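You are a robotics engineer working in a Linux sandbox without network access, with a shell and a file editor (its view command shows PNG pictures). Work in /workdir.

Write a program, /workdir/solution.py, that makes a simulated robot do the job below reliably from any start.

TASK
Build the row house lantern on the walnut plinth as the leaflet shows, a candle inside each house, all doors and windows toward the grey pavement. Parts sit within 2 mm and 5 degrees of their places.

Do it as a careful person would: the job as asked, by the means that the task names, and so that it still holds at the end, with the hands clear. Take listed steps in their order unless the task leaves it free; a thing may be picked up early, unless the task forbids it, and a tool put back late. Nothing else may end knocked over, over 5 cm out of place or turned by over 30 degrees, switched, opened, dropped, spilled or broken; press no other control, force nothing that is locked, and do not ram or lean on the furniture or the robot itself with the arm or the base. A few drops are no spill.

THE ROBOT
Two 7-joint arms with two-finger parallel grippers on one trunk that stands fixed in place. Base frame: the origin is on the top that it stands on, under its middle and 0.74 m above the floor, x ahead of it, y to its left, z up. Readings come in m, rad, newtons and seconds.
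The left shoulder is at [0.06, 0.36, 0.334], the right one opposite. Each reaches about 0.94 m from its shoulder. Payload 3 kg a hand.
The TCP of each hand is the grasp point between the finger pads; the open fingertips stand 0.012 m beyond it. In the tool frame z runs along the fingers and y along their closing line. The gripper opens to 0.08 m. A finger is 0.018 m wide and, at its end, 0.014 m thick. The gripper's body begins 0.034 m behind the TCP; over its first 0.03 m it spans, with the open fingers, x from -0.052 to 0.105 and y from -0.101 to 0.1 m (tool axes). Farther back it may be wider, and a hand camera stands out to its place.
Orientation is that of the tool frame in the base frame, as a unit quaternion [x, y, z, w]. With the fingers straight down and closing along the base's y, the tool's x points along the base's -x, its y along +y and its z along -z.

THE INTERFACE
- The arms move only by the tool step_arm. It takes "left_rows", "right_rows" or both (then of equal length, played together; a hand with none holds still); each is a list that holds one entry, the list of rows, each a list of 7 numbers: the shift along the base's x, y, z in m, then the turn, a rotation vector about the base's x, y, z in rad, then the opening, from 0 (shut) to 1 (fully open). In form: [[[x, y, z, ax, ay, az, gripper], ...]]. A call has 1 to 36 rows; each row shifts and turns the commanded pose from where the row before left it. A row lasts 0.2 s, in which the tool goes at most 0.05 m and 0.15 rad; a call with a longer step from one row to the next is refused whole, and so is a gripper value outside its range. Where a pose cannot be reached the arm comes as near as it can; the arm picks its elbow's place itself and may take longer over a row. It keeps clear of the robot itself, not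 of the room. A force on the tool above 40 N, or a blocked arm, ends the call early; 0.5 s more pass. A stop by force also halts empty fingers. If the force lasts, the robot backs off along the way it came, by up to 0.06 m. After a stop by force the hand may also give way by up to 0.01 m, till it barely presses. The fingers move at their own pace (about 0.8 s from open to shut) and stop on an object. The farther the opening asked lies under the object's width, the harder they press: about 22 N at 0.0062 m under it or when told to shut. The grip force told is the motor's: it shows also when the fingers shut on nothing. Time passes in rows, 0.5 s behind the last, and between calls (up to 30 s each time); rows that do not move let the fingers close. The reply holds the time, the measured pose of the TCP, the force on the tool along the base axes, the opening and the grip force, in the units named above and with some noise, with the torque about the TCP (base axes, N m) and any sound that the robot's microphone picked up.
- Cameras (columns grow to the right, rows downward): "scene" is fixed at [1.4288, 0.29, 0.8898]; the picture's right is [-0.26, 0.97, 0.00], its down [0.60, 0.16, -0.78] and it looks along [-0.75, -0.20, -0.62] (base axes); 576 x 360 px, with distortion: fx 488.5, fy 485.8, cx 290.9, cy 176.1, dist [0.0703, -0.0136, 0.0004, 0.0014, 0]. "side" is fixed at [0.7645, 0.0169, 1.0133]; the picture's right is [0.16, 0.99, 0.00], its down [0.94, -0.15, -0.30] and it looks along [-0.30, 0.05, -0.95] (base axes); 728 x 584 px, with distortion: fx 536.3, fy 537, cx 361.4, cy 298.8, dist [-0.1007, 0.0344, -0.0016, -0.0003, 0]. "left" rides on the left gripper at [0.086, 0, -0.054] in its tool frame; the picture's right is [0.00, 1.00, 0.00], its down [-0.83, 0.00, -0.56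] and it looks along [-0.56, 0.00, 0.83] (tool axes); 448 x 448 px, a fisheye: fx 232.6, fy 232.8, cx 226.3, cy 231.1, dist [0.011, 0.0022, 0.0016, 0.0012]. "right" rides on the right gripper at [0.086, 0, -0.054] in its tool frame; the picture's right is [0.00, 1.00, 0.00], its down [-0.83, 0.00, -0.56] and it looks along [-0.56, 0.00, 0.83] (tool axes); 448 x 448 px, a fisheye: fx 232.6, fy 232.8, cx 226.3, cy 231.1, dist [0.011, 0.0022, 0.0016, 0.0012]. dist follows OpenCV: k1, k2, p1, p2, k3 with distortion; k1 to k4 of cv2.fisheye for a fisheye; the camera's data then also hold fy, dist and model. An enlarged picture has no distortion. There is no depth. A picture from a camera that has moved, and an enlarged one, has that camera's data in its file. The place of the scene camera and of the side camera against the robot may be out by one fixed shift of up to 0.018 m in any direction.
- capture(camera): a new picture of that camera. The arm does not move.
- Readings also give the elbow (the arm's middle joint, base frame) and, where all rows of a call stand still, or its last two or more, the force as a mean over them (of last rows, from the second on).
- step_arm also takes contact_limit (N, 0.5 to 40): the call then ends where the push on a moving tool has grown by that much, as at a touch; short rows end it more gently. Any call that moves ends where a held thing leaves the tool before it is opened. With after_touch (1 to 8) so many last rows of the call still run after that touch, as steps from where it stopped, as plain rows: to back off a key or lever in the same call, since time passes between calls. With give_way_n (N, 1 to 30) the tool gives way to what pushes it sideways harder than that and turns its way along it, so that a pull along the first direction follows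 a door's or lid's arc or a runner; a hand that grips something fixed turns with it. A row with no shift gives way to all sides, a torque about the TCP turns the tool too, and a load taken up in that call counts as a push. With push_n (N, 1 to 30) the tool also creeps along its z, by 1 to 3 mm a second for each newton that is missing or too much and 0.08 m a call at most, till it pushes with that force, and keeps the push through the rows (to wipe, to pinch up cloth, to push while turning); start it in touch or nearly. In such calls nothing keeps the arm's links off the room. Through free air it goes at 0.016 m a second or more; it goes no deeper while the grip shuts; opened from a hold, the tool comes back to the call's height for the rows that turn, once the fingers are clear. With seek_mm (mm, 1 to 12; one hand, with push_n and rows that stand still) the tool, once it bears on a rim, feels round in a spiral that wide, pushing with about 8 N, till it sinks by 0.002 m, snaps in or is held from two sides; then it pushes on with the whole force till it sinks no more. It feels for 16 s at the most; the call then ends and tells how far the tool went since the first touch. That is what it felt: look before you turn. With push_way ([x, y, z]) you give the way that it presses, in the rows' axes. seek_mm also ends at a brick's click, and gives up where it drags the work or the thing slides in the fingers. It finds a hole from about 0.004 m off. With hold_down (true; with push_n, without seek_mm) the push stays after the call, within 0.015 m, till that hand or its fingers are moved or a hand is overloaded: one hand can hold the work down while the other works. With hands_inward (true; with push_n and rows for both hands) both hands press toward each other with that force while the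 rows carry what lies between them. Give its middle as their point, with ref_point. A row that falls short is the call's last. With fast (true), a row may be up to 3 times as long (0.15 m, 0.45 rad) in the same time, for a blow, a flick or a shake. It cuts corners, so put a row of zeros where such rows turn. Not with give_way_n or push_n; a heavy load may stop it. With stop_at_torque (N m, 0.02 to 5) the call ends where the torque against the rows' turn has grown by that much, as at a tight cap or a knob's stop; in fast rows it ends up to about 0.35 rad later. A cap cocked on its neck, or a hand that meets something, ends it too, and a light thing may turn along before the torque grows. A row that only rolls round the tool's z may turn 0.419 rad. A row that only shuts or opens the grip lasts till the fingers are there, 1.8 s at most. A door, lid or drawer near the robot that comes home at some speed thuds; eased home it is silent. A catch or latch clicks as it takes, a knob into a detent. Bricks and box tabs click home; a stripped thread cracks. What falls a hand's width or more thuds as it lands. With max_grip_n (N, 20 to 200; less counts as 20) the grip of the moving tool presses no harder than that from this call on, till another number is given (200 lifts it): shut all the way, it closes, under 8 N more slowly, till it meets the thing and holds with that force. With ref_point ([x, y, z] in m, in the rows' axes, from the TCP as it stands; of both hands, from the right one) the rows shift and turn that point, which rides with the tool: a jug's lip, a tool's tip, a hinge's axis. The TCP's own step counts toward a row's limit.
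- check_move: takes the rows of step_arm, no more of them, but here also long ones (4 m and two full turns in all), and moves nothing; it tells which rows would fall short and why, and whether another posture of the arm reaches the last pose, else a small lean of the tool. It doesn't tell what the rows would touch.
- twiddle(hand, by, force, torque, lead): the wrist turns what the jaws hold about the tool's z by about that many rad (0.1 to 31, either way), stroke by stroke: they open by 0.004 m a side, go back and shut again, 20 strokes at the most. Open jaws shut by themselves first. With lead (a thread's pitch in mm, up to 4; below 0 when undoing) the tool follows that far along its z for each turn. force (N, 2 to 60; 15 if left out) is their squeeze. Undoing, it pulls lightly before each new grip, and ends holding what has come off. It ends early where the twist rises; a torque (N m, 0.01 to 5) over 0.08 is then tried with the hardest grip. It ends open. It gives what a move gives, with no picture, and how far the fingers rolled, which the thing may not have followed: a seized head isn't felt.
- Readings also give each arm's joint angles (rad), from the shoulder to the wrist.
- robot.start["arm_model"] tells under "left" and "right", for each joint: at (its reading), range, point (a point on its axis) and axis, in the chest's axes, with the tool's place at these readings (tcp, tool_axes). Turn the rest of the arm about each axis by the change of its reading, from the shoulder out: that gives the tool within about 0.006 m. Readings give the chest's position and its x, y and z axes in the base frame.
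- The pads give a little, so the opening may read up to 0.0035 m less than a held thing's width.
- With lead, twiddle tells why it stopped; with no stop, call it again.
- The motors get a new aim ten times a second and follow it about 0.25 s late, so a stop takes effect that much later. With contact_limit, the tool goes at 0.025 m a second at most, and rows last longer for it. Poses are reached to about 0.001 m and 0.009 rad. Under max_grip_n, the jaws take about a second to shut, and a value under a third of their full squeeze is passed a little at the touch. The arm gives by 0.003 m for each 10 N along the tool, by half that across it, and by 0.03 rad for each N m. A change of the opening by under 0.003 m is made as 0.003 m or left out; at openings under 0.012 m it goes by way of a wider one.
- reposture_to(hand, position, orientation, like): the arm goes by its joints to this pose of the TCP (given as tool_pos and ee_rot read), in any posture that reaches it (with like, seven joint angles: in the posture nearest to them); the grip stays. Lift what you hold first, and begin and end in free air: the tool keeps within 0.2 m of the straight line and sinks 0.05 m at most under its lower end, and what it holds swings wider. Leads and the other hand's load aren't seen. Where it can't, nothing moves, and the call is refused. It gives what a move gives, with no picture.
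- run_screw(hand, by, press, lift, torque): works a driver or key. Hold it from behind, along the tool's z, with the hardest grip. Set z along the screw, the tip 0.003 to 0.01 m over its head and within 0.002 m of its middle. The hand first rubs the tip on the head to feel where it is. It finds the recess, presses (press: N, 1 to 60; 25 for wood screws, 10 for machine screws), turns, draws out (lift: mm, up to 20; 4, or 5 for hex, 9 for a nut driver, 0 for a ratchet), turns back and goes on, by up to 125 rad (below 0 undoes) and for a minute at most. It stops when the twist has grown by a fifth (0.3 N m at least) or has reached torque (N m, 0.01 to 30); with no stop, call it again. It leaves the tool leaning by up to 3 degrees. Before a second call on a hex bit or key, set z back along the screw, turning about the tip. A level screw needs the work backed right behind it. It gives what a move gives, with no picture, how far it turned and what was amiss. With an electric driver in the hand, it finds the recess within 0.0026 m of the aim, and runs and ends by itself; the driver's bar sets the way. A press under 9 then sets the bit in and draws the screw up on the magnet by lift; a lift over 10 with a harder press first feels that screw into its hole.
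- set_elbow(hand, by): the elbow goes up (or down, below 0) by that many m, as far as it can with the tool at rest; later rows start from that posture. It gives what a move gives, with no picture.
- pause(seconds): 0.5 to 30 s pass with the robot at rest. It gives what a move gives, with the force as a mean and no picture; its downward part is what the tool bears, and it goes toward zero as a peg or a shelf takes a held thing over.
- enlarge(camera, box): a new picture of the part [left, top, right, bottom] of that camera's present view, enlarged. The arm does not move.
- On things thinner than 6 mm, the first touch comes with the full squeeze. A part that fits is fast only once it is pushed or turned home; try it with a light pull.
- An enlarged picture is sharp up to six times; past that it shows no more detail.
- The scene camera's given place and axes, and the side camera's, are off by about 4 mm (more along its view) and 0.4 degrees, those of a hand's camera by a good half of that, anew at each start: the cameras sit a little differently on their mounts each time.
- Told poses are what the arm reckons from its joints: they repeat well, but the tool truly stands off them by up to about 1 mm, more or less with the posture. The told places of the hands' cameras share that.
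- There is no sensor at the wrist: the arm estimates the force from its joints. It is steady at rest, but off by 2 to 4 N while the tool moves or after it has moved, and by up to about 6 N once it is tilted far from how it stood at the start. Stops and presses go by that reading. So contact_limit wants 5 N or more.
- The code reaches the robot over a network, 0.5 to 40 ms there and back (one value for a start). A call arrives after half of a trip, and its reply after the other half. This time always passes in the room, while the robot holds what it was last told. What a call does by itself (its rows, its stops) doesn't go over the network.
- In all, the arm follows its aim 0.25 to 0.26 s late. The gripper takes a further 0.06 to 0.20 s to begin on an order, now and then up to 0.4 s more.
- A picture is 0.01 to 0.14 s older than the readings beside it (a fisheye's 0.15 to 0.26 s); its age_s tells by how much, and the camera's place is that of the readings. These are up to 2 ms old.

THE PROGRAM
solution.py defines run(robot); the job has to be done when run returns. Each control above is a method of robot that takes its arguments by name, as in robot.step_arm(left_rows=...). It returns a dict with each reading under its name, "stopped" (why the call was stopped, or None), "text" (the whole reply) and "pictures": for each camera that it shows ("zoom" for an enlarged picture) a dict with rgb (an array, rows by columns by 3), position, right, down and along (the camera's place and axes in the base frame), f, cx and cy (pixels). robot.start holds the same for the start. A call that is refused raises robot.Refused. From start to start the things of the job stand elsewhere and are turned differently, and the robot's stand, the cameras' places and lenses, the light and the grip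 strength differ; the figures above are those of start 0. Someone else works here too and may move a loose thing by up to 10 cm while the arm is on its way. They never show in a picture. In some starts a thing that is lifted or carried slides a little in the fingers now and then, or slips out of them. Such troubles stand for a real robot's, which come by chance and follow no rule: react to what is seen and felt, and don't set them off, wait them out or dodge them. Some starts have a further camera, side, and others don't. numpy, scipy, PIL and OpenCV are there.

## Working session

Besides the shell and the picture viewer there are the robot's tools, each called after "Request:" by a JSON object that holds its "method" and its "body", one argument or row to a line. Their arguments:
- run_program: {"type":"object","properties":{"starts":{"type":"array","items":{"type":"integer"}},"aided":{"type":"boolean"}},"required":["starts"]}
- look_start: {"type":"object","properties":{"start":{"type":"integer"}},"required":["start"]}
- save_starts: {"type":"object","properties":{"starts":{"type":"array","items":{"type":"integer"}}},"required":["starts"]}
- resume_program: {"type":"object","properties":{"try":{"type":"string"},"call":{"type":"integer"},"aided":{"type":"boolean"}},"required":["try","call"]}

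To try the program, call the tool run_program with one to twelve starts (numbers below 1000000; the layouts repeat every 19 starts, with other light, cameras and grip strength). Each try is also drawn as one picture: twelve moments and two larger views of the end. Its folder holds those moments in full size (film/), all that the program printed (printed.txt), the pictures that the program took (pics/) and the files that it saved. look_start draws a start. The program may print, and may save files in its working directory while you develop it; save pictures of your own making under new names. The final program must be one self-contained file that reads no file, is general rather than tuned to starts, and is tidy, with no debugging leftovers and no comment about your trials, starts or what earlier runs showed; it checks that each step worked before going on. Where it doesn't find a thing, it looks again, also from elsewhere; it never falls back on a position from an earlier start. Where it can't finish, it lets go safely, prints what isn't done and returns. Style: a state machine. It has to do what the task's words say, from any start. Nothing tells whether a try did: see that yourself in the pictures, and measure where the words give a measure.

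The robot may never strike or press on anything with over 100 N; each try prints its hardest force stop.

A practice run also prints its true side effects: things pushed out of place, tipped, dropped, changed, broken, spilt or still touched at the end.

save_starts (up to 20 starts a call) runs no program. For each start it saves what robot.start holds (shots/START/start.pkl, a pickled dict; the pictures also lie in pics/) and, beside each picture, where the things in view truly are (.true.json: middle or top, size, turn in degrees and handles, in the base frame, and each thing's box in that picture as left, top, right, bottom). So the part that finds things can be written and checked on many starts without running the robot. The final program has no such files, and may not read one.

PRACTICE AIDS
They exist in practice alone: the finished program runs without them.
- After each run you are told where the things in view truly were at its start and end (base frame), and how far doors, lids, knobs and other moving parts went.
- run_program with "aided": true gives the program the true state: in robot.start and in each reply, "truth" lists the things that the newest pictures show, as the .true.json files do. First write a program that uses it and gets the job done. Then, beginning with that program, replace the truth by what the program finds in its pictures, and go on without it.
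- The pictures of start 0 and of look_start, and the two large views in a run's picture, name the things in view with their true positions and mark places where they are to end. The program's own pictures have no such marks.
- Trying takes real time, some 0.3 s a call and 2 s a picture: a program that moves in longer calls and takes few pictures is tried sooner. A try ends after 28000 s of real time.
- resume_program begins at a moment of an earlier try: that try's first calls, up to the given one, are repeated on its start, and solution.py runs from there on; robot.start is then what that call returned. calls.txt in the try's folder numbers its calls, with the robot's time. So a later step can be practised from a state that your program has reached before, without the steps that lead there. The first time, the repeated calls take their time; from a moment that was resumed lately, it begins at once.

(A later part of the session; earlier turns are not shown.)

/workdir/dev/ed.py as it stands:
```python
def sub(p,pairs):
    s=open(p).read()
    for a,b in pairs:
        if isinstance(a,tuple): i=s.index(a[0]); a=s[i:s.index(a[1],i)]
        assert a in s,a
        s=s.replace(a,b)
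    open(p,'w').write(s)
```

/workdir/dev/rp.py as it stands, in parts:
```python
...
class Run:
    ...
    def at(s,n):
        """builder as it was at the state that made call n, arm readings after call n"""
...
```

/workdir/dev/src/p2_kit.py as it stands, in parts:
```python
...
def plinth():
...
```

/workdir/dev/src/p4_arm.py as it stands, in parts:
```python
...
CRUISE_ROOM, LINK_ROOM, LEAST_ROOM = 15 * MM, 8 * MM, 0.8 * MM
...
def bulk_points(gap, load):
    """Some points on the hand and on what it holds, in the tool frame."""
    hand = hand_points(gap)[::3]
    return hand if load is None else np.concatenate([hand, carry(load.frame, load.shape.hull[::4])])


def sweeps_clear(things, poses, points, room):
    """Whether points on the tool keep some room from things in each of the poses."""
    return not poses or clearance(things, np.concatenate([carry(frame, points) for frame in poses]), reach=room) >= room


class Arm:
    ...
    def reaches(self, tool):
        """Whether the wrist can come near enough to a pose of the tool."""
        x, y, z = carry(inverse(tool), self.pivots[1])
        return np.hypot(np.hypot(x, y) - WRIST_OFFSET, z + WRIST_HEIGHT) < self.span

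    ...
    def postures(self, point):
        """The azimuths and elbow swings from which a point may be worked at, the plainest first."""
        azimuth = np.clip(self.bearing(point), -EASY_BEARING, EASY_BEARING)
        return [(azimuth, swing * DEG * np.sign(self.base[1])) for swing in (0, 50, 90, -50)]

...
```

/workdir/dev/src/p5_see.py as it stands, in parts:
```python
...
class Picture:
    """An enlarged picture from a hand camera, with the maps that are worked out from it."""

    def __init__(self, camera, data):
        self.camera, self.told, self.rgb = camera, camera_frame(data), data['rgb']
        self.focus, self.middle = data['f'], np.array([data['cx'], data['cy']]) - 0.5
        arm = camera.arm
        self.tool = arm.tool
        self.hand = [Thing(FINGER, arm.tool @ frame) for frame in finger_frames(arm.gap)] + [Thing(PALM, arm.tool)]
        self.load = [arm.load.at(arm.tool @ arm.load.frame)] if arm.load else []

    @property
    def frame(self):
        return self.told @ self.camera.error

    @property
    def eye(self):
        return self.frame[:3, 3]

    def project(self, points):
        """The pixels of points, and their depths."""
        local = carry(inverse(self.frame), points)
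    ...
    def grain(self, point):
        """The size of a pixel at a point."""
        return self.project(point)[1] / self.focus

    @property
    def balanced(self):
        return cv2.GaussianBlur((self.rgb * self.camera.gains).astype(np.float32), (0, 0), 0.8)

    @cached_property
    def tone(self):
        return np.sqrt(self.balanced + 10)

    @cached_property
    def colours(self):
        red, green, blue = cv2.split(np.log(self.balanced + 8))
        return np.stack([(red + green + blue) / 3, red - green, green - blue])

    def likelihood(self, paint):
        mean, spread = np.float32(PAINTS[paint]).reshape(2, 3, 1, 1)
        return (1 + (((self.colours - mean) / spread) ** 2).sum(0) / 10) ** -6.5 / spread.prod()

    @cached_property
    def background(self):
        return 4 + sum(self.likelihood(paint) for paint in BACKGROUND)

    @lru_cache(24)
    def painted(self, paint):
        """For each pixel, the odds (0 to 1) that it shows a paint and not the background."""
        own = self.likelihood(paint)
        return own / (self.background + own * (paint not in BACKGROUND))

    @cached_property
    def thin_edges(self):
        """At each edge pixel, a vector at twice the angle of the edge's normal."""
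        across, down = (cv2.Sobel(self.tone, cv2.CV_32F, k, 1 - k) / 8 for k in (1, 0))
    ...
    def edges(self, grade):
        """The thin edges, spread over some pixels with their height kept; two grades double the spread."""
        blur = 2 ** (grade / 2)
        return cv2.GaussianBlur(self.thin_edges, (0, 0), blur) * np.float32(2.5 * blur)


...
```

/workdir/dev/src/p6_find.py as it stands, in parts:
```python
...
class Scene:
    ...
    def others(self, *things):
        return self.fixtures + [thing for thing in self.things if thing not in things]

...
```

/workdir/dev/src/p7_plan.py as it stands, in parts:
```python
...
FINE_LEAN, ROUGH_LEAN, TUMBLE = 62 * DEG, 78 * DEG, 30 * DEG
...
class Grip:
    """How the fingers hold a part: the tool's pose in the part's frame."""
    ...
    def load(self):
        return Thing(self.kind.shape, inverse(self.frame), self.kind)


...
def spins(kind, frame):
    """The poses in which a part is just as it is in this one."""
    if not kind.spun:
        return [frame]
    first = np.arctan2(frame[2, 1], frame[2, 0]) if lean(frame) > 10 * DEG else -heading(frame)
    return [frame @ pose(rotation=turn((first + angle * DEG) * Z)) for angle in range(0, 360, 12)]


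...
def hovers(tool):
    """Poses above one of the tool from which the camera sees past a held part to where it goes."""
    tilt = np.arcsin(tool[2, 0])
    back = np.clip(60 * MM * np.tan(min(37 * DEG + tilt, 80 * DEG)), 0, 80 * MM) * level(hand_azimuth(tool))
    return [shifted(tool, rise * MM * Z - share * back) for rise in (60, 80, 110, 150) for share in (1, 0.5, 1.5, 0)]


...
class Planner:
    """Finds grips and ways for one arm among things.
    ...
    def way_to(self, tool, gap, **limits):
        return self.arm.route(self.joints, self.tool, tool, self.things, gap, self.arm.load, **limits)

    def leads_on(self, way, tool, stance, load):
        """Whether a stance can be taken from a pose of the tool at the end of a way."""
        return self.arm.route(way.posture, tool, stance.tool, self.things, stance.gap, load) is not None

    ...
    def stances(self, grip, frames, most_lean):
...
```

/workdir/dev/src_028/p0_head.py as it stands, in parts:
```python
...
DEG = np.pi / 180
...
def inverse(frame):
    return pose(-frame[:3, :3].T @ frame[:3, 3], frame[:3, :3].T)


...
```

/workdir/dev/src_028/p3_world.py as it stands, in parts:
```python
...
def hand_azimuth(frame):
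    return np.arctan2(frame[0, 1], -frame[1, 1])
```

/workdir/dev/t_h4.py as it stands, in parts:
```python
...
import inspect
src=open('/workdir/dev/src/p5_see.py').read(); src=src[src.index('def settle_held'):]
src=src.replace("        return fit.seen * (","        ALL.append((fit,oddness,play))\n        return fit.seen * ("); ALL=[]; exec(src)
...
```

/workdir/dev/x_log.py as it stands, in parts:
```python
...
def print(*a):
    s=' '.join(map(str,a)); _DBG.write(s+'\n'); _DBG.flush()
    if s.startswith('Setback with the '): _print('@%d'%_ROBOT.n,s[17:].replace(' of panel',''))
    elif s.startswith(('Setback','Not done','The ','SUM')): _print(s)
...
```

Request:
{"method": "run_program", "body": {
  "starts": [78,79,80,81,82,83,84,85,86,87,88,89],
  "aided": true
}}

```text
start 78: the program ran to its end; ended at 1115 s after 893 calls; force stops 0; side effects: none; picture: runs/030_start78/film.png
truly, at the start (base frame, m): walnut plinth middle [0.444, 0.037, 0.013], turned -11.0 degrees; battery candle middle [0.507, 0.247, 0.021], turned 47.0 degrees; red ground floor piece middle [0.274, -0.308, 0.024], turned -21.0 degrees; red upper floor piece middle [0.306, -0.161, 0.026], turned 44.0 degrees; gable roof piece middle [0.626, 0.14, 0.023], turned 49.0 degrees; battery candle middle [0.521, 0.406, 0.016], turned -77.0 degrees; teal ground floor piece middle [0.132, -0.221, 0.029], turned 42.0 degrees; teal upper floor piece middle [0.193, -0.047, 0.026], turned 42.0 degrees; teal upper floor piece middle [0.134, -0.106, 0.026], turned 47.0 degrees; flat roof piece middle [0.25, -0.104, 0.017], turned 44.0 degrees; chimney pot middle [0.563, 0.273, 0.016], turned 162.0 degrees; battery candle middle [0.606, 0.367, 0.021], turned -158.0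 degrees; yellow ground floor piece middle [0.211, -0.245, 0.029], turned -136.0 degrees; yellow upper floor piece middle [0.566, 0.193, 0.026], turned 50.0 degrees; mansard roof piece middle [0.076, -0.165, 0.023], turned 45.0 degrees; chimney pot middle [0.659, 0.281, 0.016], turned 49.0 degrees
truly, at the end (base frame, m): walnut plinth middle [0.444, 0.038, 0.013], turned -11.0 degrees; battery candle middle [0.388, 0.052, 0.032], turned 10.0 degrees; red ground floor piece middle [0.388, 0.054, 0.04], turned -11.0 degrees; red upper floor piece middle [0.388, 0.054, 0.079], turned -11.0 degrees; gable roof piece middle [0.388, 0.054, 0.112], turned -11.0 degrees; battery candle middle [0.503, 0.031, 0.032], turned -113.0 degrees; teal ground floor piece middle [0.445, 0.042, 0.04], turned -11.0 degrees; teal upper floor piece middle [0.445, 0.043, 0.079], turned -11.0 degrees; teal upper floor piece middle [0.445, 0.043, 0.115], turned -11.0 degrees; flat roof piece middle [0.445, 0.043, 0.142], turned -11.0 degrees; chimney pot middle [0.497, 0.044, 0.132], turned 151.0 degrees; battery candle middle [0.445, 0.043, 0.032], turned -170.0 degrees; yellow ground floor piece middle [0.502, 0.032, 0.04], turned -11.0 degrees; yellow upper floor piece middle [0.503, 0.031, 0.079], turned -11.0 degrees; mansard roof piece middle [0.503, 0.031, 0.112], turned -11.0 degrees; chimney pot middle [0.459, 0.051, 0.155], turned 14.0 degrees
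@702 tree 8: there is no way to carry it
@712 tree 8: a part is set aside
The lantern is built.
SUM calls 893 t 1115 real 1423 maxcpu 16 rss 384 worst 1.1 -0.7 tree

start 79: the program ran to its end; ended at 1172 s after 969 calls; force stops 0; side effects: none; picture: runs/030_start79/film.png
truly, at the start (base frame, m): walnut plinth middle [0.455, 0.016, 0.013], turned -31.0 degrees; battery candle middle [0.486, 0.245, 0.021], turned 43.0 degrees; red ground floor piece middle [0.24, -0.208, 0.029], turned 48.0 degrees; red upper floor piece middle [0.296, -0.147, 0.026], turned 47.0 degrees; gable roof piece middle [0.599, 0.132, 0.023], turned 46.0 degrees; battery candle middle [0.672, 0.219, 0.021], turned -153.0 degrees; teal ground floor piece middle [0.181, -0.253, 0.029], turned 130.0 degrees; teal upper floor piece middle [0.178, -0.039, 0.026], turned 45.0 degrees; teal upper floor piece middle [0.122, -0.1, 0.026], turned 50.0 degrees; flat roof piece middle [0.237, -0.093, 0.017], turned 46.0 degrees; chimney pot middle [0.511, 0.312, 0.016], turned -100.0 degrees; battery candle middle [0.526, 0.404, 0.016], turned -150.0 degrees; yellow ground floor piece middle [0.305, -0.279, 0.024], turned -63.0 degrees; yellow upper floor piece middle [0.542, 0.189, 0.026], turned 47.0 degrees; mansard roof piece middle [0.066, -0.162, 0.023], turned 47.0 degrees; chimney pot middle [0.668, 0.28, 0.016], turned 111.0 degrees
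truly, at the end (base frame, m): walnut plinth middle [0.454, 0.017, 0.013], turned -31.0 degrees; battery candle middle [0.407, 0.051, 0.032], turned 20.0 degrees; red ground floor piece middle [0.406, 0.051, 0.04], turned -31.0 degrees; red upper floor piece middle [0.406, 0.051, 0.079], turned -30.0 degrees; gable roof piece middle [0.406, 0.051, 0.112], turned -30.0 degrees; battery candle middle [0.456, 0.021, 0.032], turned -177.0 degrees; teal ground floor piece middle [0.456, 0.022, 0.04], turned -31.0 degrees; teal upper floor piece middle [0.456, 0.022, 0.079], turned -31.0 degrees; teal upper floor piece middle [0.456, 0.022, 0.115], turned -30.0 degrees; flat roof piece middle [0.456, 0.022, 0.142], turned -30.0 degrees; chimney pot middle [0.506, 0.006, 0.132], turned -172.0 degrees; battery candle middle [0.507, -0.008, 0.032], turned 174.0 degrees; yellow ground floor piece middle [0.506, -0.009, 0.04], turned -30.0 degrees; yellow upper floor piece middle [0.507, -0.009, 0.079], turned -30.0 degrees; mansard roof piece middle [0.506, -0.009, 0.112], turned -30.0 degrees; chimney pot middle [0.472, 0.024, 0.155], turned 50.0 degrees
@234 teal ground floor 3: a part is set aside
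@513 teal upper floor 5: it is 1.2 mm and 0.3 degrees off
@527 teal upper floor 5: stopped in row 5 (left hand): the held thing left the tool; the commanded pose is now the measured one
@790 tree 8: there is no way to carry it
@801 tree 8: a part is set aside
The lantern is built.
SUM calls 969 t 1172 real 1479 maxcpu 16 rss 384 worst 0.8 0.3 chimney pot

start 80: the program did not end by itself; ended at 855 s after 704 calls; force stops 0; side effects: none; picture: runs/030_start80/film.png
truly, at the start (base frame, m): walnut plinth middle [0.427, -0.018, 0.013], turned 114.0 degrees; battery candle middle [0.486, 0.245, 0.021], turned 43.0 degrees; red ground floor piece middle [0.223, -0.257, 0.029], turned -125.0 degrees; red upper floor piece middle [0.306, -0.161, 0.026], turned 44.0 degrees; gable roof piece middle [0.599, 0.132, 0.023], turned 46.0 degrees; battery candle middle [0.696, 0.123, 0.016], turned 126.0 degrees; teal ground floor piece middle [0.132, -0.221, 0.029], turned 42.0 degrees; teal upper floor piece middle [0.193, -0.047, 0.026], turned 42.0 degrees; teal upper floor piece middle [0.134, -0.106, 0.026], turned 47.0 degrees; flat roof piece middle [0.25, -0.104, 0.017], turned 44.0 degrees; chimney pot middle [0.463, 0.316, 0.011], turned 72.0 degrees; battery candle middle [0.585, 0.353, 0.021], turned 105.0 degrees; yellow ground floor piece middle [0.191, -0.163, 0.029], turned 45.0 degrees; yellow upper floor piece middle [0.542, 0.189, 0.026], turned 47.0 degrees; mansard roof piece middle [0.076, -0.165, 0.023], turned 45.0 degrees; chimney pot middle [0.512, 0.386, 0.011], turned -53.0 degrees
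truly, at the end (base frame, m): walnut plinth middle [0.427, -0.018, 0.013], turned 114.0 degrees; battery candle middle [0.423, -0.02, 0.032], turned 7.0 degrees; red ground floor piece middle [0.447, -0.073, 0.04], turned 114.0 degrees; red upper floor piece middle [0.447, -0.073, 0.079], turned 114.0 degrees; gable roof piece middle [0.448, -0.073, 0.112], turned 114.0 degrees; battery candle middle [0.447, -0.072, 0.032], turned 102.0 degrees; teal ground floor piece middle [0.423, -0.02, 0.04], turned 114.0 degrees; teal upper floor piece middle [0.423, -0.02, 0.079], turned 114.0 degrees; teal upper floor piece middle [0.422, -0.019, 0.115], turned 114.0 degrees; flat roof piece middle [0.422, -0.019, 0.142], turned 114.0 degrees; chimney pot middle [0.391, 0.021, 0.132], turned -96.0 degrees; battery candle middle [0.399, 0.033, 0.032], turned -51.0 degrees; yellow ground floor piece middle [0.399, 0.034, 0.04], turned 114.0 degrees; yellow upper floor piece middle [0.399, 0.034, 0.079], turned 114.0 degrees; mansard roof piece middle [0.399, 0.033, 0.112], turned 114.0 degrees; chimney pot middle [0.408, -0.012, 0.155], turned -126.0 degrees
@284 yellow ground floor 3: the fingers do not hold it

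start 81: the program ran to its end; ended at 1172 s after 926 calls; force stops 0; side effects: none; picture: runs/030_start81/film.png
truly, at the start (base frame, m): walnut plinth middle [0.436, -0.001, 0.013], turned -66.0 degrees; battery candle middle [0.486, 0.245, 0.021], turned 43.0 degrees; red ground floor piece middle [0.252, -0.206, 0.029], turned 49.0 degrees; red upper floor piece middle [0.307, -0.143, 0.026], turned 48.0 degrees; gable roof piece middle [0.599, 0.132, 0.023], turned 46.0 degrees; battery candle middle [0.571, 0.266, 0.021], turned -129.0 degrees; teal ground floor piece middle [0.137, -0.215, 0.029], turned 46.0 degrees; teal upper floor piece middle [0.187, -0.038, 0.026], turned 46.0 degrees; teal upper floor piece middle [0.132, -0.1, 0.026], turned 51.0 degrees; flat roof piece middle [0.247, -0.091, 0.017], turned 47.0 degrees; chimney pot middle [0.506, 0.286, 0.016], turned -75.0 degrees; battery candle middle [0.77, 0.205, 0.016], turned -39.0 degrees; yellow ground floor piece middle [0.283, -0.281, 0.024], turned 49.0 degrees; yellow upper floor piece middle [0.542, 0.189, 0.026], turned 47.0 degrees; mansard roof piece middle [0.077, -0.162, 0.023], turned 49.0 degrees; chimney pot middle [0.553, 0.389, 0.011], turned 45.0 degrees
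truly, at the end (base frame, m): walnut plinth middle [0.436, -0.001, 0.013], turned -66.0 degrees; battery candle middle [0.418, 0.054, 0.032], turned 8.0 degrees; red ground floor piece middle [0.417, 0.055, 0.04], turned -66.0 degrees; red upper floor piece middle [0.417, 0.055, 0.079], turned -66.0 degrees; gable roof piece middle [0.417, 0.055, 0.112], turned -66.0 degrees; battery candle middle [0.441, 0.001, 0.032], turned 158.0 degrees; teal ground floor piece middle [0.441, 0.001, 0.04], turned -66.0 degrees; teal upper floor piece middle [0.441, 0.001, 0.079], turned -66.0 degrees; teal upper floor piece middle [0.441, 0.001, 0.115], turned -66.0 degrees; flat roof piece middle [0.441, 0.001, 0.142], turned -66.0 degrees; chimney pot middle [0.472, -0.04, 0.132], turned -100.0 degrees; battery candle middle [0.464, -0.052, 0.032], turned -63.0 degrees; yellow ground floor piece middle [0.465, -0.052, 0.04], turned -66.0 degrees; yellow upper floor piece middle [0.465, -0.052, 0.079], turned -66.0 degrees; mansard roof piece middle [0.465, -0.051, 0.112], turned -66.0 degrees; chimney pot middle [0.455, -0.006, 0.155], turned 57.0 degrees
@319 red upper floor 4: the fingers do not hold it
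@479 teal upper floor 5: stopped in row 5 (left hand): the held thing left the tool; the commanded pose is now the measured one
The lantern is built.
SUM calls 926 t 1172 real 1491 maxcpu 32 rss 401 worst 1.2 0.1 gable roof

start 82: the program ran to its end; ended at 1097 s after 896 calls; force stops 0; side effects: none; picture: runs/030_start82/film.png
truly, at the start (base frame, m): walnut plinth middle [0.417, 0.037, 0.013], turned 118.0 degrees; battery candle middle [0.518, 0.202, 0.021], turned 54.0 degrees; red ground floor piece middle [0.178, -0.28, 0.029], turned -129.0 degrees; red upper floor piece middle [0.296, -0.153, 0.026], turned 43.0 degrees; gable roof piece middle [0.649, 0.111, 0.023], turned 56.0 degrees; battery candle middle [0.647, 0.204, 0.021], turned -51.0 degrees; teal ground floor piece middle [0.12, -0.209, 0.029], turned 41.0 degrees; teal upper floor piece middle [0.185, -0.037, 0.026], turned 41.0 degrees; teal upper floor piece middle [0.125, -0.094, 0.026], turned 46.0 degrees; flat roof piece middle [0.24, -0.095, 0.017], turned 42.0 degrees; chimney pot middle [0.662, 0.253, 0.016], turned -19.0 degrees; battery candle middle [0.699, 0.144, 0.021], turned -173.0 degrees; yellow ground floor piece middle [0.18, -0.152, 0.029], turned 43.0 degrees; yellow upper floor piece middle [0.584, 0.156, 0.026], turned 57.0 degrees; mansard roof piece middle [0.065, -0.151, 0.023], turned 43.0 degrees; chimney pot middle [0.564, 0.234, 0.016], turned 152.0 degrees
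truly, at the end (base frame, m): walnut plinth middle [0.417, 0.037, 0.013], turned 118.0 degrees; battery candle middle [0.441, -0.017, 0.032], turned -6.0 degrees; red ground floor piece middle [0.44, -0.017, 0.04], turned 118.0 degrees; red upper floor piece middle [0.44, -0.017, 0.079], turned 118.0 degrees; gable roof piece middle [0.44, -0.018, 0.112], turned 119.0 degrees; battery candle middle [0.413, 0.035, 0.032], turned -102.0 degrees; teal ground floor piece middle [0.413, 0.034, 0.04], turned 118.0 degrees; teal upper floor piece middle [0.412, 0.034, 0.079], turned 118.0 degrees; teal upper floor piece middle [0.412, 0.035, 0.115], turned 118.0 degrees; flat roof piece middle [0.412, 0.035, 0.142], turned 118.0 degrees; chimney pot middle [0.398, 0.041, 0.155], turned -31.0 degrees; battery candle middle [0.386, 0.085, 0.032], turned 151.0 degrees; yellow ground floor piece middle [0.385, 0.086, 0.04], turned 118.0 degrees; yellow upper floor piece middle [0.385, 0.086, 0.079], turned 118.0 degrees; mansard roof piece middle [0.385, 0.086, 0.112], turned 118.0 degrees; chimney pot middle [0.379, 0.073, 0.132], turned 140.0 degrees
@105 candle 2: the fingers do not hold it
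@113 candle 2: the part has gone
@796 tree 8: it does not go down
The lantern is built.
SUM calls 896 t 1097 real 1407 maxcpu 15 rss 398 worst 1.1 0.3 flat roof

start 83: the program ran to its end; ended at 1037 s after 826 calls; force stops 0; side effects: none; picture: runs/030_start83/film.png
truly, at the start (base frame, m): walnut plinth middle [0.447, -0.04, 0.013], turned 150.0 degrees; battery candle middle [0.521, 0.21, 0.021], turned 43.0 degrees; red ground floor piece middle [0.283, -0.255, 0.029], turned 45.0 degrees; red upper floor piece middle [0.341, -0.196, 0.026], turned 44.0 degrees; gable roof piece middle [0.634, 0.097, 0.023], turned 46.0 degrees; battery candle middle [0.709, 0.063, 0.016], turned -48.0 degrees; teal ground floor piece middle [0.21, -0.286, 0.029], turned -148.0 degrees; teal upper floor piece middle [0.228, -0.083, 0.026], turned 42.0 degrees; teal upper floor piece middle [0.17, -0.141, 0.026], turned 47.0 degrees; flat roof piece middle [0.285, -0.139, 0.017], turned 44.0 degrees; chimney pot middle [0.773, 0.141, 0.011], turned -98.0 degrees; battery candle middle [0.53, 0.345, 0.016], turned -179.0 degrees; yellow ground floor piece middle [0.226, -0.198, 0.029], turned 45.0 degrees; yellow upper floor piece middle [0.578, 0.153, 0.026], turned 47.0 degrees; mansard roof piece middle [0.111, -0.2, 0.023], turned 45.0 degrees; chimney pot middle [0.687, 0.216, 0.016], turned -118.0 degrees
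truly, at the end (base frame, m): walnut plinth middle [0.447, -0.041, 0.013], turned 150.0 degrees; battery candle middle [0.444, -0.045, 0.032], turned -5.0 degrees; red ground floor piece middle [0.495, -0.074, 0.04], turned 150.0 degrees; red upper floor piece middle [0.495, -0.074, 0.079], turned 150.0 degrees; gable roof piece middle [0.496, -0.074, 0.112], turned 150.0 degrees; battery candle middle [0.495, -0.073, 0.032], turned -72.0 degrees; teal ground floor piece middle [0.444, -0.045, 0.04], turned 151.0 degrees; teal upper floor piece middle [0.444, -0.045, 0.079], turned 150.0 degrees; teal upper floor piece middle [0.444, -0.045, 0.115], turned 150.0 degrees; flat roof piece middle [0.444, -0.045, 0.142], turned 150.0 degrees; chimney pot middle [0.429, -0.047, 0.155], turned -83.0 degrees; battery candle middle [0.394, -0.016, 0.032], turned 133.0 degrees; yellow ground floor piece middle [0.394, -0.016, 0.04], turned 150.0 degrees; yellow upper floor piece middle [0.394, -0.016, 0.079], turned 150.0 degrees; mansard roof piece middle [0.394, -0.016, 0.112], turned 150.0 degrees; chimney pot middle [0.395, -0.031, 0.132], turned -157.0 degrees
The lantern is built.
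SUM calls 826 t 1037 real 1343 maxcpu 18 rss 379 worst 1.1 -0.5 tree

start 84: the program ran to its end; ended at 1217 s after 945 calls; force stops 0; side effects: none; picture: runs/030_start84/film.png
truly, at the start (base frame, m): walnut plinth middle [0.435, 0.005, 0.013], turned -128.0 degrees; battery candle middle [0.486, 0.245, 0.021], turned 43.0 degrees; red ground floor piece middle [0.247, -0.219, 0.029], turned 45.0 degrees; red upper floor piece middle [0.306, -0.161, 0.026], turned 44.0 degrees; gable roof piece middle [0.599, 0.132, 0.023], turned 46.0 degrees; battery candle middle [0.588, 0.28, 0.021], turned -95.0 degrees; teal ground floor piece middle [0.146, -0.244, 0.029], turned -26.0 degrees; teal upper floor piece middle [0.193, -0.047, 0.026], turned 42.0 degrees; teal upper floor piece middle [0.134, -0.106, 0.026], turned 47.0 degrees; flat roof piece middle [0.25, -0.104, 0.017], turned 44.0 degrees; chimney pot middle [0.572, 0.378, 0.016], turned 102.0 degrees; battery candle middle [0.658, 0.191, 0.021], turned 48.0 degrees; yellow ground floor piece middle [0.191, -0.163, 0.029], turned 45.0 degrees; yellow upper floor piece middle [0.542, 0.189, 0.026], turned 47.0 degrees; mansard roof piece middle [0.076, -0.165, 0.023], turned 45.0 degrees; chimney pot middle [0.747, 0.17, 0.011], turned 82.0 degrees
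truly, at the end (base frame, m): walnut plinth middle [0.436, 0.005, 0.013], turned -128.0 degrees; battery candle middle [0.476, 0.047, 0.032], turned 19.0 degrees; red ground floor piece middle [0.476, 0.047, 0.04], turned -129.0 degrees; red upper floor piece middle [0.476, 0.047, 0.079], turned -128.0 degrees; gable roof piece middle [0.476, 0.047, 0.112], turned -129.0 degrees; battery candle middle [0.403, -0.044, 0.032], turned -143.0 degrees; teal ground floor piece middle [0.44, 0.001, 0.04], turned -129.0 degrees; teal upper floor piece middle [0.44, 0.002, 0.079], turned -129.0 degrees; teal upper floor piece middle [0.44, 0.002, 0.115], turned -129.0 degrees; flat roof piece middle [0.44, 0.002, 0.142], turned -129.0 degrees; chimney pot middle [0.44, -0.014, 0.155], turned 19.0 degrees; battery candle middle [0.439, 0.002, 0.032], turned 36.0 degrees; yellow ground floor piece middle [0.404, -0.044, 0.04], turned -128.0 degrees; yellow upper floor piece middle [0.403, -0.044, 0.079], turned -128.0 degrees; mansard roof piece middle [0.402, -0.044, 0.112], turned -128.0 degrees; chimney pot middle [0.417, -0.045, 0.132], turned 129.0 degrees
@244 teal ground floor 3: a part is set aside
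@579 mansard roof 6: a part is set aside
@763 chimney pot 7: it is 1.7 mm and 0.0 degrees off
The lantern is built.
SUM calls 945 t 1217 real 1598 maxcpu 69 rss 370 worst 1.3 -0.2 tree

start 85: the program ran to its end; ended at 1291 s after 1046 calls; force stops 0; side effects: none; picture: runs/030_start85/film.png
truly, at the start (base frame, m): walnut plinth middle [0.404, -0.089, 0.013], turned 136.0 degrees; battery candle middle [0.521, 0.21, 0.021], turned 43.0 degrees; red ground floor piece middle [0.165, -0.252, 0.029], turned 34.0 degrees; red upper floor piece middle [0.341, -0.196, 0.026], turned 44.0 degrees; gable roof piece middle [0.634, 0.097, 0.023], turned 46.0 degrees; battery candle middle [0.523, 0.334, 0.016], turned 42.0 degrees; teal ground floor piece middle [0.219, -0.313, 0.029], turned 70.0 degrees; teal upper floor piece middle [0.228, -0.083, 0.026], turned 42.0 degrees; teal upper floor piece middle [0.17, -0.141, 0.026], turned 47.0 degrees; flat roof piece middle [0.285, -0.139, 0.017], turned 44.0 degrees; chimney pot middle [0.665, 0.139, 0.016], turned 79.0 degrees; battery candle middle [0.68, 0.284, 0.021], turned 135.0 degrees; yellow ground floor piece middle [0.226, -0.198, 0.029], turned 45.0 degrees; yellow upper floor piece middle [0.578, 0.153, 0.026], turned 47.0 degrees; mansard roof piece middle [0.111, -0.2, 0.023], turned 45.0 degrees; chimney pot middle [0.702, 0.224, 0.016], turned -50.0 degrees
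truly, at the end (base frame, m): walnut plinth middle [0.404, -0.089, 0.013], turned 136.0 degrees; battery candle middle [0.442, -0.133, 0.032], turned 14.0 degrees; red ground floor piece middle [0.442, -0.133, 0.04], turned 136.0 degrees; red upper floor piece middle [0.442, -0.133, 0.079], turned 136.0 degrees; gable roof piece middle [0.442, -0.134, 0.112], turned 136.0 degrees; battery candle middle [0.401, -0.092, 0.032], turned 7.0 degrees; teal ground floor piece middle [0.4, -0.092, 0.04], turned 136.0 degrees; teal upper floor piece middle [0.401, -0.092, 0.079], turned 135.0 degrees; teal upper floor piece middle [0.4, -0.092, 0.115], turned 135.0 degrees; flat roof piece middle [0.4, -0.092, 0.142], turned 135.0 degrees; chimney pot middle [0.356, -0.065, 0.132], turned 49.0 degrees; battery candle middle [0.359, -0.052, 0.032], turned 75.0 degrees; yellow ground floor piece middle [0.359, -0.052, 0.04], turned 135.0 degrees; yellow upper floor piece middle [0.359, -0.051, 0.079], turned 135.0 degrees; mansard roof piece middle [0.359, -0.051, 0.112], turned 135.0 degrees; chimney pot middle [0.385, -0.091, 0.155], turned -49.0 degrees
@199 red ground floor 3: it does not go down
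@259 yellow ground floor 3: the part has gone
@332 yellow ground floor 3: stopped in row 5 (left hand): the held thing left the tool; the commanded pose is now the measured one
@713 flat roof 6: stopped in row 5 (left hand): the held thing left the tool; the commanded pose is now the measured one
The lantern is built.
SUM calls 1046 t 1291 real 1586 maxcpu 17 rss 397 worst 1.3 -0.4 tree

start 86: the program ran to its end; ended at 1022 s after 808 calls; force stops 0; side effects: none; picture: runs/030_start86/film.png
truly, at the start (base frame, m): walnut plinth middle [0.403, 0.019, 0.013], turned -92.0 degrees; battery candle middle [0.486, 0.245, 0.021], turned 43.0 degrees; red ground floor piece middle [0.325, -0.261, 0.024], turned 102.0 degrees; red upper floor piece middle [0.306, -0.161, 0.026], turned 44.0 degrees; gable roof piece middle [0.599, 0.132, 0.023], turned 46.0 degrees; battery candle middle [0.474, 0.521, 0.016], turned -140.0 degrees; teal ground floor piece middle [0.132, -0.221, 0.029], turned 42.0 degrees; teal upper floor piece middle [0.193, -0.047, 0.026], turned 42.0 degrees; teal upper floor piece middle [0.134, -0.106, 0.026], turned 47.0 degrees; flat roof piece middle [0.25, -0.104, 0.017], turned 44.0 degrees; chimney pot middle [0.636, 0.218, 0.016], turned -116.0 degrees; battery candle middle [0.762, 0.183, 0.016], turned 93.0 degrees; yellow ground floor piece middle [0.222, -0.197, 0.029], turned 95.0 degrees; yellow upper floor piece middle [0.542, 0.189, 0.026], turned 47.0 degrees; mansard roof piece middle [0.076, -0.165, 0.023], turned 45.0 degrees; chimney pot middle [0.508, 0.284, 0.016], turned 175.0 degrees
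truly, at the end (base frame, m): walnut plinth middle [0.403, 0.019, 0.013], turned -92.0 degrees; battery candle middle [0.41, 0.077, 0.032], turned -29.0 degrees; red ground floor piece middle [0.41, 0.077, 0.04], turned -92.0 degrees; red upper floor piece middle [0.41, 0.077, 0.079], turned -92.0 degrees; gable roof piece middle [0.41, 0.077, 0.112], turned -92.0 degrees; battery candle middle [0.405, -0.04, 0.032], turned 147.0 degrees; teal ground floor piece middle [0.408, 0.018, 0.04], turned -92.0 degrees; teal upper floor piece middle [0.408, 0.019, 0.079], turned -92.0 degrees; teal upper floor piece middle [0.408, 0.019, 0.115], turned -93.0 degrees; flat roof piece middle [0.408, 0.019, 0.142], turned -93.0 degrees; chimney pot middle [0.417, 0.007, 0.155], turned -153.0 degrees; battery candle middle [0.408, 0.018, 0.032], turned 57.0 degrees; yellow ground floor piece middle [0.405, -0.04, 0.04], turned -92.0 degrees; yellow upper floor piece middle [0.405, -0.04, 0.079], turned -92.0 degrees; mansard roof piece middle [0.406, -0.04, 0.112], turned -92.0 degrees; chimney pot middle [0.419, -0.032, 0.132], turned -17.0 degrees
The lantern is built.
SUM calls 808 t 1022 real 1340 maxcpu 20 rss 383 worst 1.2 -0.2 tree

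start 87: the program ran to its end; ended at 1009 s after 824 calls; force stops 0; side effects: none; picture: runs/030_start87/film.png
truly, at the start (base frame, m): walnut plinth middle [0.427, -0.023, 0.013], turned 103.0 degrees; battery candle middle [0.486, 0.245, 0.021], turned 43.0 degrees; red ground floor piece middle [0.179, -0.265, 0.029], turned 180.0 degrees; red upper floor piece middle [0.292, -0.161, 0.026], turned 41.0 degrees; gable roof piece middle [0.599, 0.132, 0.023], turned 46.0 degrees; battery candle middle [0.626, 0.209, 0.021], turned -90.0 degrees; teal ground floor piece middle [0.116, -0.213, 0.029], turned 40.0 degrees; teal upper floor piece middle [0.185, -0.043, 0.026], turned 39.0 degrees; teal upper floor piece middle [0.123, -0.098, 0.026], turned 44.0 degrees; flat roof piece middle [0.239, -0.102, 0.017], turned 41.0 degrees; chimney pot middle [0.636, 0.334, 0.016], turned -115.0 degrees; battery candle middle [0.658, 0.29, 0.021], turned -56.0 degrees; yellow ground floor piece middle [0.177, -0.158, 0.029], turned 42.0 degrees; yellow upper floor piece middle [0.542, 0.189, 0.026], turned 47.0 degrees; mansard roof piece middle [0.062, -0.154, 0.023], turned 42.0 degrees; chimney pot middle [0.47, 0.347, 0.011], turned -159.0 degrees
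truly, at the end (base frame, m): walnut plinth middle [0.428, -0.024, 0.013], turned 103.0 degrees; battery candle middle [0.436, -0.082, 0.032], turned 8.0 degrees; red ground floor piece middle [0.436, -0.082, 0.04], turned 103.0 degrees; red upper floor piece middle [0.436, -0.082, 0.079], turned 103.0 degrees; gable roof piece middle [0.437, -0.081, 0.112], turned 103.0 degrees; battery candle middle [0.423, -0.025, 0.032], turned -126.0 degrees; teal ground floor piece middle [0.423, -0.025, 0.04], turned 103.0 degrees; teal upper floor piece middle [0.423, -0.025, 0.079], turned 103.0 degrees; teal upper floor piece middle [0.423, -0.025, 0.115], turned 103.0 degrees; flat roof piece middle [0.423, -0.024, 0.142], turned 103.0 degrees; chimney pot middle [0.411, -0.015, 0.155], turned -150.0 degrees; battery candle middle [0.41, 0.032, 0.032], turned -93.0 degrees; yellow ground floor piece middle [0.41, 0.032, 0.04], turned 103.0 degrees; yellow upper floor piece middle [0.41, 0.032, 0.079], turned 103.0 degrees; mansard roof piece middle [0.41, 0.032, 0.112], turned 103.0 degrees; chimney pot middle [0.4, 0.022, 0.132], turned 20.0 degrees
The lantern is built.
SUM calls 824 t 1009 real 1314 maxcpu 16 rss 363 worst 1.2 0.4 chimney pot

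start 88: the program ran to its end; ended at 1192 s after 969 calls; force stops 0; side effects: none; picture: runs/030_start88/film.png
truly, at the start (base frame, m): walnut plinth middle [0.406, -0.018, 0.013], turned 120.0 degrees; battery candle middle [0.486, 0.245, 0.021], turned 43.0 degrees; red ground floor piece middle [0.243, -0.195, 0.029], turned 50.0 degrees; red upper floor piece middle [0.297, -0.132, 0.026], turned 49.0 degrees; gable roof piece middle [0.599, 0.132, 0.023], turned 46.0 degrees; battery candle middle [0.631, 0.22, 0.021], turned -129.0 degrees; teal ground floor piece middle [0.153, -0.229, 0.029], turned 166.0 degrees; teal upper floor piece middle [0.175, -0.028, 0.026], turned 47.0 degrees; teal upper floor piece middle [0.121, -0.091, 0.026], turned 51.0 degrees; flat roof piece middle [0.236, -0.08, 0.017], turned 48.0 degrees; chimney pot middle [0.67, 0.282, 0.016], turned -109.0 degrees; battery candle middle [0.771, 0.193, 0.016], turned 110.0 degrees; yellow ground floor piece middle [0.182, -0.143, 0.029], turned 49.0 degrees; yellow upper floor piece middle [0.542, 0.189, 0.026], turned 47.0 degrees; mansard roof piece middle [0.067, -0.154, 0.023], turned 49.0 degrees; chimney pot middle [0.472, 0.335, 0.011], turned 17.0 degrees
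truly, at the end (base frame, m): walnut plinth middle [0.405, -0.017, 0.013], turned 120.0 degrees; battery candle middle [0.43, -0.069, 0.032], turned 7.0 degrees; red ground floor piece middle [0.43, -0.07, 0.04], turned 120.0 degrees; red upper floor piece middle [0.43, -0.07, 0.079], turned 120.0 degrees; gable roof piece middle [0.431, -0.07, 0.112], turned 120.0 degrees; battery candle middle [0.401, -0.019, 0.032], turned -164.0 degrees; teal ground floor piece middle [0.401, -0.019, 0.04], turned 120.0 degrees; teal upper floor piece middle [0.401, -0.019, 0.079], turned 120.0 degrees; teal upper floor piece middle [0.401, -0.019, 0.115], turned 120.0 degrees; flat roof piece middle [0.4, -0.018, 0.142], turned 121.0 degrees; chimney pot middle [0.386, -0.014, 0.155], turned -121.0 degrees; battery candle middle [0.372, 0.031, 0.032], turned 74.0 degrees; yellow ground floor piece middle [0.372, 0.031, 0.04], turned 120.0 degrees; yellow upper floor piece middle [0.371, 0.031, 0.079], turned 120.0 degrees; mansard roof piece middle [0.371, 0.032, 0.112], turned 120.0 degrees; chimney pot middle [0.365, 0.018, 0.132], turned -23.0 degrees
@240 teal ground floor 3: a part is set aside
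@339 red upper floor 4: the part has gone
@624 mansard roof 6: a part is set aside
@716 flat roof 6: it is 1.3 mm and 0.5 degrees off
The lantern is built.
SUM calls 969 t 1192 real 1509 maxcpu 24 rss 398 worst 1.2 0.3 flat roof

start 89: the program ran to its end; ended at 1254 s after 952 calls; force stops 0; side effects: none; picture: runs/030_start89/film.png
truly, at the start (base frame, m): walnut plinth middle [0.388, 0.056, 0.013], turned -167.0 degrees; battery candle middle [0.486, 0.245, 0.021], turned 43.0 degrees; red ground floor piece middle [0.217, -0.247, 0.029], turned -114.0 degrees; red upper floor piece middle [0.306, -0.161, 0.026], turned 44.0 degrees; gable roof piece middle [0.599, 0.132, 0.023], turned 46.0 degrees; battery candle middle [0.702, 0.128, 0.016], turned 127.0 degrees; teal ground floor piece middle [0.132, -0.221, 0.029], turned 42.0 degrees; teal upper floor piece middle [0.193, -0.047, 0.026], turned 42.0 degrees; teal upper floor piece middle [0.134, -0.106, 0.026], turned 47.0 degrees; flat roof piece middle [0.25, -0.104, 0.017], turned 44.0 degrees; chimney pot middle [0.651, 0.16, 0.016], turned 33.0 degrees; battery candle middle [0.771, 0.201, 0.016], turned 169.0 degrees; yellow ground floor piece middle [0.191, -0.163, 0.029], turned 45.0 degrees; yellow upper floor piece middle [0.542, 0.189, 0.026], turned 47.0 degrees; mansard roof piece middle [0.076, -0.165, 0.023], turned 45.0 degrees; chimney pot middle [0.537, 0.283, 0.016], turned 39.0 degrees
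truly, at the end (base frame, m): walnut plinth middle [0.389, 0.055, 0.013], turned -167.0 degrees; battery candle middle [0.446, 0.064, 0.032], turned 19.0 degrees; red ground floor piece middle [0.446, 0.064, 0.04], turned -167.0 degrees; red upper floor piece middle [0.447, 0.063, 0.079], turned -167.0 degrees; gable roof piece middle [0.447, 0.064, 0.112], turned -167.0 degrees; battery candle middle [0.39, 0.05, 0.032], turned 103.0 degrees; teal ground floor piece middle [0.39, 0.05, 0.04], turned -167.0 degrees; teal upper floor piece middle [0.39, 0.05, 0.079], turned -167.0 degrees; teal upper floor piece middle [0.39, 0.05, 0.115], turned -167.0 degrees; flat roof piece middle [0.39, 0.05, 0.142], turned -167.0 degrees; chimney pot middle [0.381, 0.038, 0.155], turned 20.0 degrees; battery candle middle [0.334, 0.037, 0.032], turned 145.0 degrees; yellow ground floor piece middle [0.333, 0.037, 0.04], turned -167.0 degrees; yellow upper floor piece middle [0.332, 0.037, 0.079], turned -167.0 degrees; mansard roof piece middle [0.332, 0.037, 0.112], turned -167.0 degrees; chimney pot middle [0.342, 0.027, 0.132], turned 64.0 degrees
@398 yellow upper floor 4: stopped in row 5 (left hand): the held thing left the tool; the commanded pose is now the measured one
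@621 mansard roof 6: a part is set aside
@644 mansard roof 6: there is no way down
The lantern is built.
SUM calls 952 t 1254 real 1557 maxcpu 30 rss 382 worst 1.5 -0.1 chimney pot
```

```bash
cd /workdir/runs; ls 030_start80; tail -6 030_start80/debug.txt | cut -c1-200; tail -3 030_start80/printed.txt; tail -2 030_start80/calls.txt; dmesg 2>/dev/null | tail -3; cat /sys/fs/cgroup/memory.events /sys/fs/cgroup/memory.max /sys/fs/cgroup/memory.peak 2>/dev/null; for s in 80 81 82; do grep -B4 -A5 "fingers do not hold" 030_start$s/debug.txt | cut -c1-130; echo; done
```

```text
calls.txt
debug.txt
film
film.png
pics
printed.txt
solution.py
grasp>TRANSPORT n688 t840 real1102 cpu0 gap 14.6
    held@693 e0.76 p0.58 s119 moved [ 0.6 -0.2  0.5] turn 0.0 err 2.6 -1.2 y0.0
    build@694 True err 1.9 -0.2 y0.4
    refit@694 flat roof e0.90 p0.85 s382 moved [0.3 0.1 0.2] err 2.2 -0.4 y0.4
    feel -0.1 force [0.2, 1.5, 2.1]
    trim [ 0.1 -0.2  0.2]
@284 yellow ground floor 3: the fingers do not hold it
703 855.1 s enlarge
704 855.1 s enlarge
    examine@271 yellow ground floor 1 e0.86 p0.59 s1120 lean 0 err 1.1 -0.4 y-0.3
plan>APPROACH n273 t299 real453 cpu0 left final=True az-135 tilt0 gap64 at [0.    0.    0.036]
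    refit@277 yellow ground floor e0.82 p0.56 s883 moved [-1.7 -0.5 -0.1] err -0.6 -0.9 y-0.2
    feel 0.6 force [0.5, 1.4, 0.9]
Setback with the yellow ground floor of panel 3: the fingers do not hold it
grasp>CHOOSE n284 t313 real465 cpu0 gap 64.2
choose>INSPECT n284 t313 real465 cpu0 == the yellow ground floor of panel 3
    examine@288 yellow ground floor 1 e0.23 p0.05 s1095 lean 0 
    examine_freely@292 yellow ground floor 2 e0.50 p0.37 s1096 lean 96 err -11.3 14.0 y8.9
    examine@296 yellow ground floor 1 e0.78 p0.75 s1158 lean 0 err 0.9 0.4 y180.0

    examine@303 red upper floor 1 e0.85 p0.62 s1080 lean 0 err 0.1 -0.2 y-0.1
plan>APPROACH n308 t371 real528 cpu6 left final=True az-132 tilt-0 gap64 at [0.   0.   0.03]
    refit@312 red upper floor e0.83 p0.37 s875 moved [-1.4 -0.  -0.1] err -1.4 -0.2 y-0.2
    feel 0.3 force [-0.3, -0.6, 1.3]
Setback with the red upper floor of panel 4: the fingers do not hold it
grasp>CHOOSE n319 t385 real540 cpu0 gap 64.4
choose>INSPECT n319 t385 real540 cpu0 == the red upper floor of panel 4
    examine@324 red upper floor 1 e0.20 p0.11 s889 lean 0 
    examine_freely@328 red upper floor 2 e0.81 p0.57 s1784 lean 0 err -0.6 0.2 y-0.1
    examine@332 red upper floor 1 e0.83 p0.59 s1081 lean 0 err -0.0 0.0 y0.0

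    examine@92 candle 1 e0.96 p0.77 s197 lean 0 err 0.5 -0.1 y0.0
plan>APPROACH n94 t113 real204 cpu0 left final=True az-12 tilt-0 gap47 at [0.   0.   0.02]
    refit@98 candle e0.96 p0.75 s193 moved [0.7 0.  0.3] err 1.1 -0.1 y0.0
    feel 0.5 force [-0.8, 0.0, -0.1]
Setback with the candle of panel 2: the fingers do not hold it
grasp>CHOOSE n105 t126 real217 cpu0 gap 46.8
choose>INSPECT n105 t126 real217 cpu0 == the candle of panel 2
    examine@109 candle 1 e0.08 p0.00 s197 lean 0 
    examine_freely@113 candle 2 e0.23 p0.00 s234 lean 132 
Setback with the candle of panel 2: the part has gone
```

```bash
cd /workdir/dev; python3 - <<'E'
from ed import sub
sub('src/p5_see.py',[
("    @cached_property\n    def tone(","    @property\n    @lru_cache(6)\n    def tone("),
("    @cached_property\n    def colours(","    @property\n    @lru_cache(3)\n    def colours("),
("    @cached_property\n    def thin_edges(","    @property\n    @lru_cache(6)\n    def thin_edges("),
("    @lru_cache(24)\n    def edges(","    @lru_cache(12)\n    def edges("),
("    @lru_cache(24)\n    def painted(","    @lru_cache(16)\n    def painted("),
('''    """An enlarged picture from a hand camera, with the maps that are worked out from it."""''','''    """An enlarged picture from a hand camera, and maps worked out from it, of which the latest are kept."""'''),
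])
E
OMP_NUM_THREADS=1 python3 t_mem.py
```

```text
np cv peak 43 now 43 cpu 0.1
scipy peak 77 now 77 cpu 0.3
import peak 97 now 97 cpu 0.4
log peak 128 now 126 cpu 0.4
(448, 448, 3) (448, 448, 3)
pics peak 140 now 140 cpu 0.6
plinth peak 198 now 198 cpu 2.4
trays peak 221 now 222 cpu 4.3
stock peak 254 now 249 cpu 19.1
freely peak 254 now 252 cpu 47.5
plan 15 True peak 260 now 260 cpu 50.1
plan 15 False peak 261 now 260 cpu 50.7
plan 15 False peak 261 now 261 cpu 51.0
plan 13 True peak 267 now 262 cpu 53.4
plan 13 False peak 268 now 264 cpu 53.8
plan 13 False peak 268 now 265 cpu 54.2
plan 11 True peak 268 now 263 cpu 55.9
plan 11 False peak 268 now 263 cpu 59.1
plan 11 False peak 268 now 263 cpu 62.2
```

```bash
cd /workdir/dev; cat > t_why7.py <<'E'
from rp import *
for a in sys.argv[1:]:
    name,n=a.split(':'); n=int(n); r=Run(name); sn=[s for s in r.snaps if s['n']==n and s['state']=='transport'][0]; snaps=r.snaps; r.snaps=[sn|{'n':0}]; b=r.at(n); arm=b.arm
    kind=arm.load.kind; grip=Grip(kind,inverse(arm.load.frame),kind.widths[1]); goals=spins(kind,b.plinth.frame@b.step.place); print(a,'joints',arm.joints.round(2),'refusals',[i for i in range(n-12,n+3) if r.log[i][0]=='check_move' and 'would fall' in r.log[i][2]['text']])
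    for po in [None]+arm.postures(b.plinth.centre):
        pl=Planner(arm,b.scene.others(),po); out=[]
        for put in pl.stances(grip,goals,FINE_LEAN):
            if not put.opening: continue
            s='az%.0f'%(hand_azimuth(put.tool)/DEG)
            if put.way:
                pts=bulk_points(arm.gap,arm.load); h=''
                for t in hovers(put.tool):
                    if not arm.reaches(t): h+='r'
                    elif not sweeps_clear(pl.things,[t],pts,LINK_ROOM): h+='c'
                    else:
                        w=pl.way_to(t,arm.gap); h+='w' if not w else 'l' if not pl.leads_on(w,t,put,arm.load) else '+'
                s+=':'+h
            out.append(s)
        print('  ',po and round(po[1]/DEG),' '.join(out))
E
python3 t_why7.py 030_start78:702 030_start79:790 029_start74:695
```

```text
030_start78:702 joints [-1.6   1.43  1.22  2.42 -1.21  1.03 -1.3 ] refusals []
   None az156 az168 az-180 az-168 az-156
   0 az156 az168 az-180 az-168 az-156
   50 az156 az168 az-180 az-168 az-156
   90 az156 az168 az-180 az-168 az-156
   -50 az156 az168 az-180 az-168 az-156
030_start79:790 joints [-0.28  0.96  0.82  1.82 -1.67  0.88  1.94] refusals []
   None az132 az144 az156 az168 az-180
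   0 az132 az144 az156 az168 az-180
   50 az132 az144 az156 az168 az-180
   90 az132 az144 az156 az168 az-180
   -50 az132 az144 az156 az168 az-180
029_start74:695 joints [-1.52  0.19  2.18  2.89 -1.4   0.37 -1.17] refusals []
   None az0 az-72 az-12
   0 az0:wwccwww+www+www+ az-72 az-12
   50 az0 az-72 az-12
   90 az0:w+ccw+w+w+w+wlw+ az-72 az-12
   -50 az0 az-72 az-12
```

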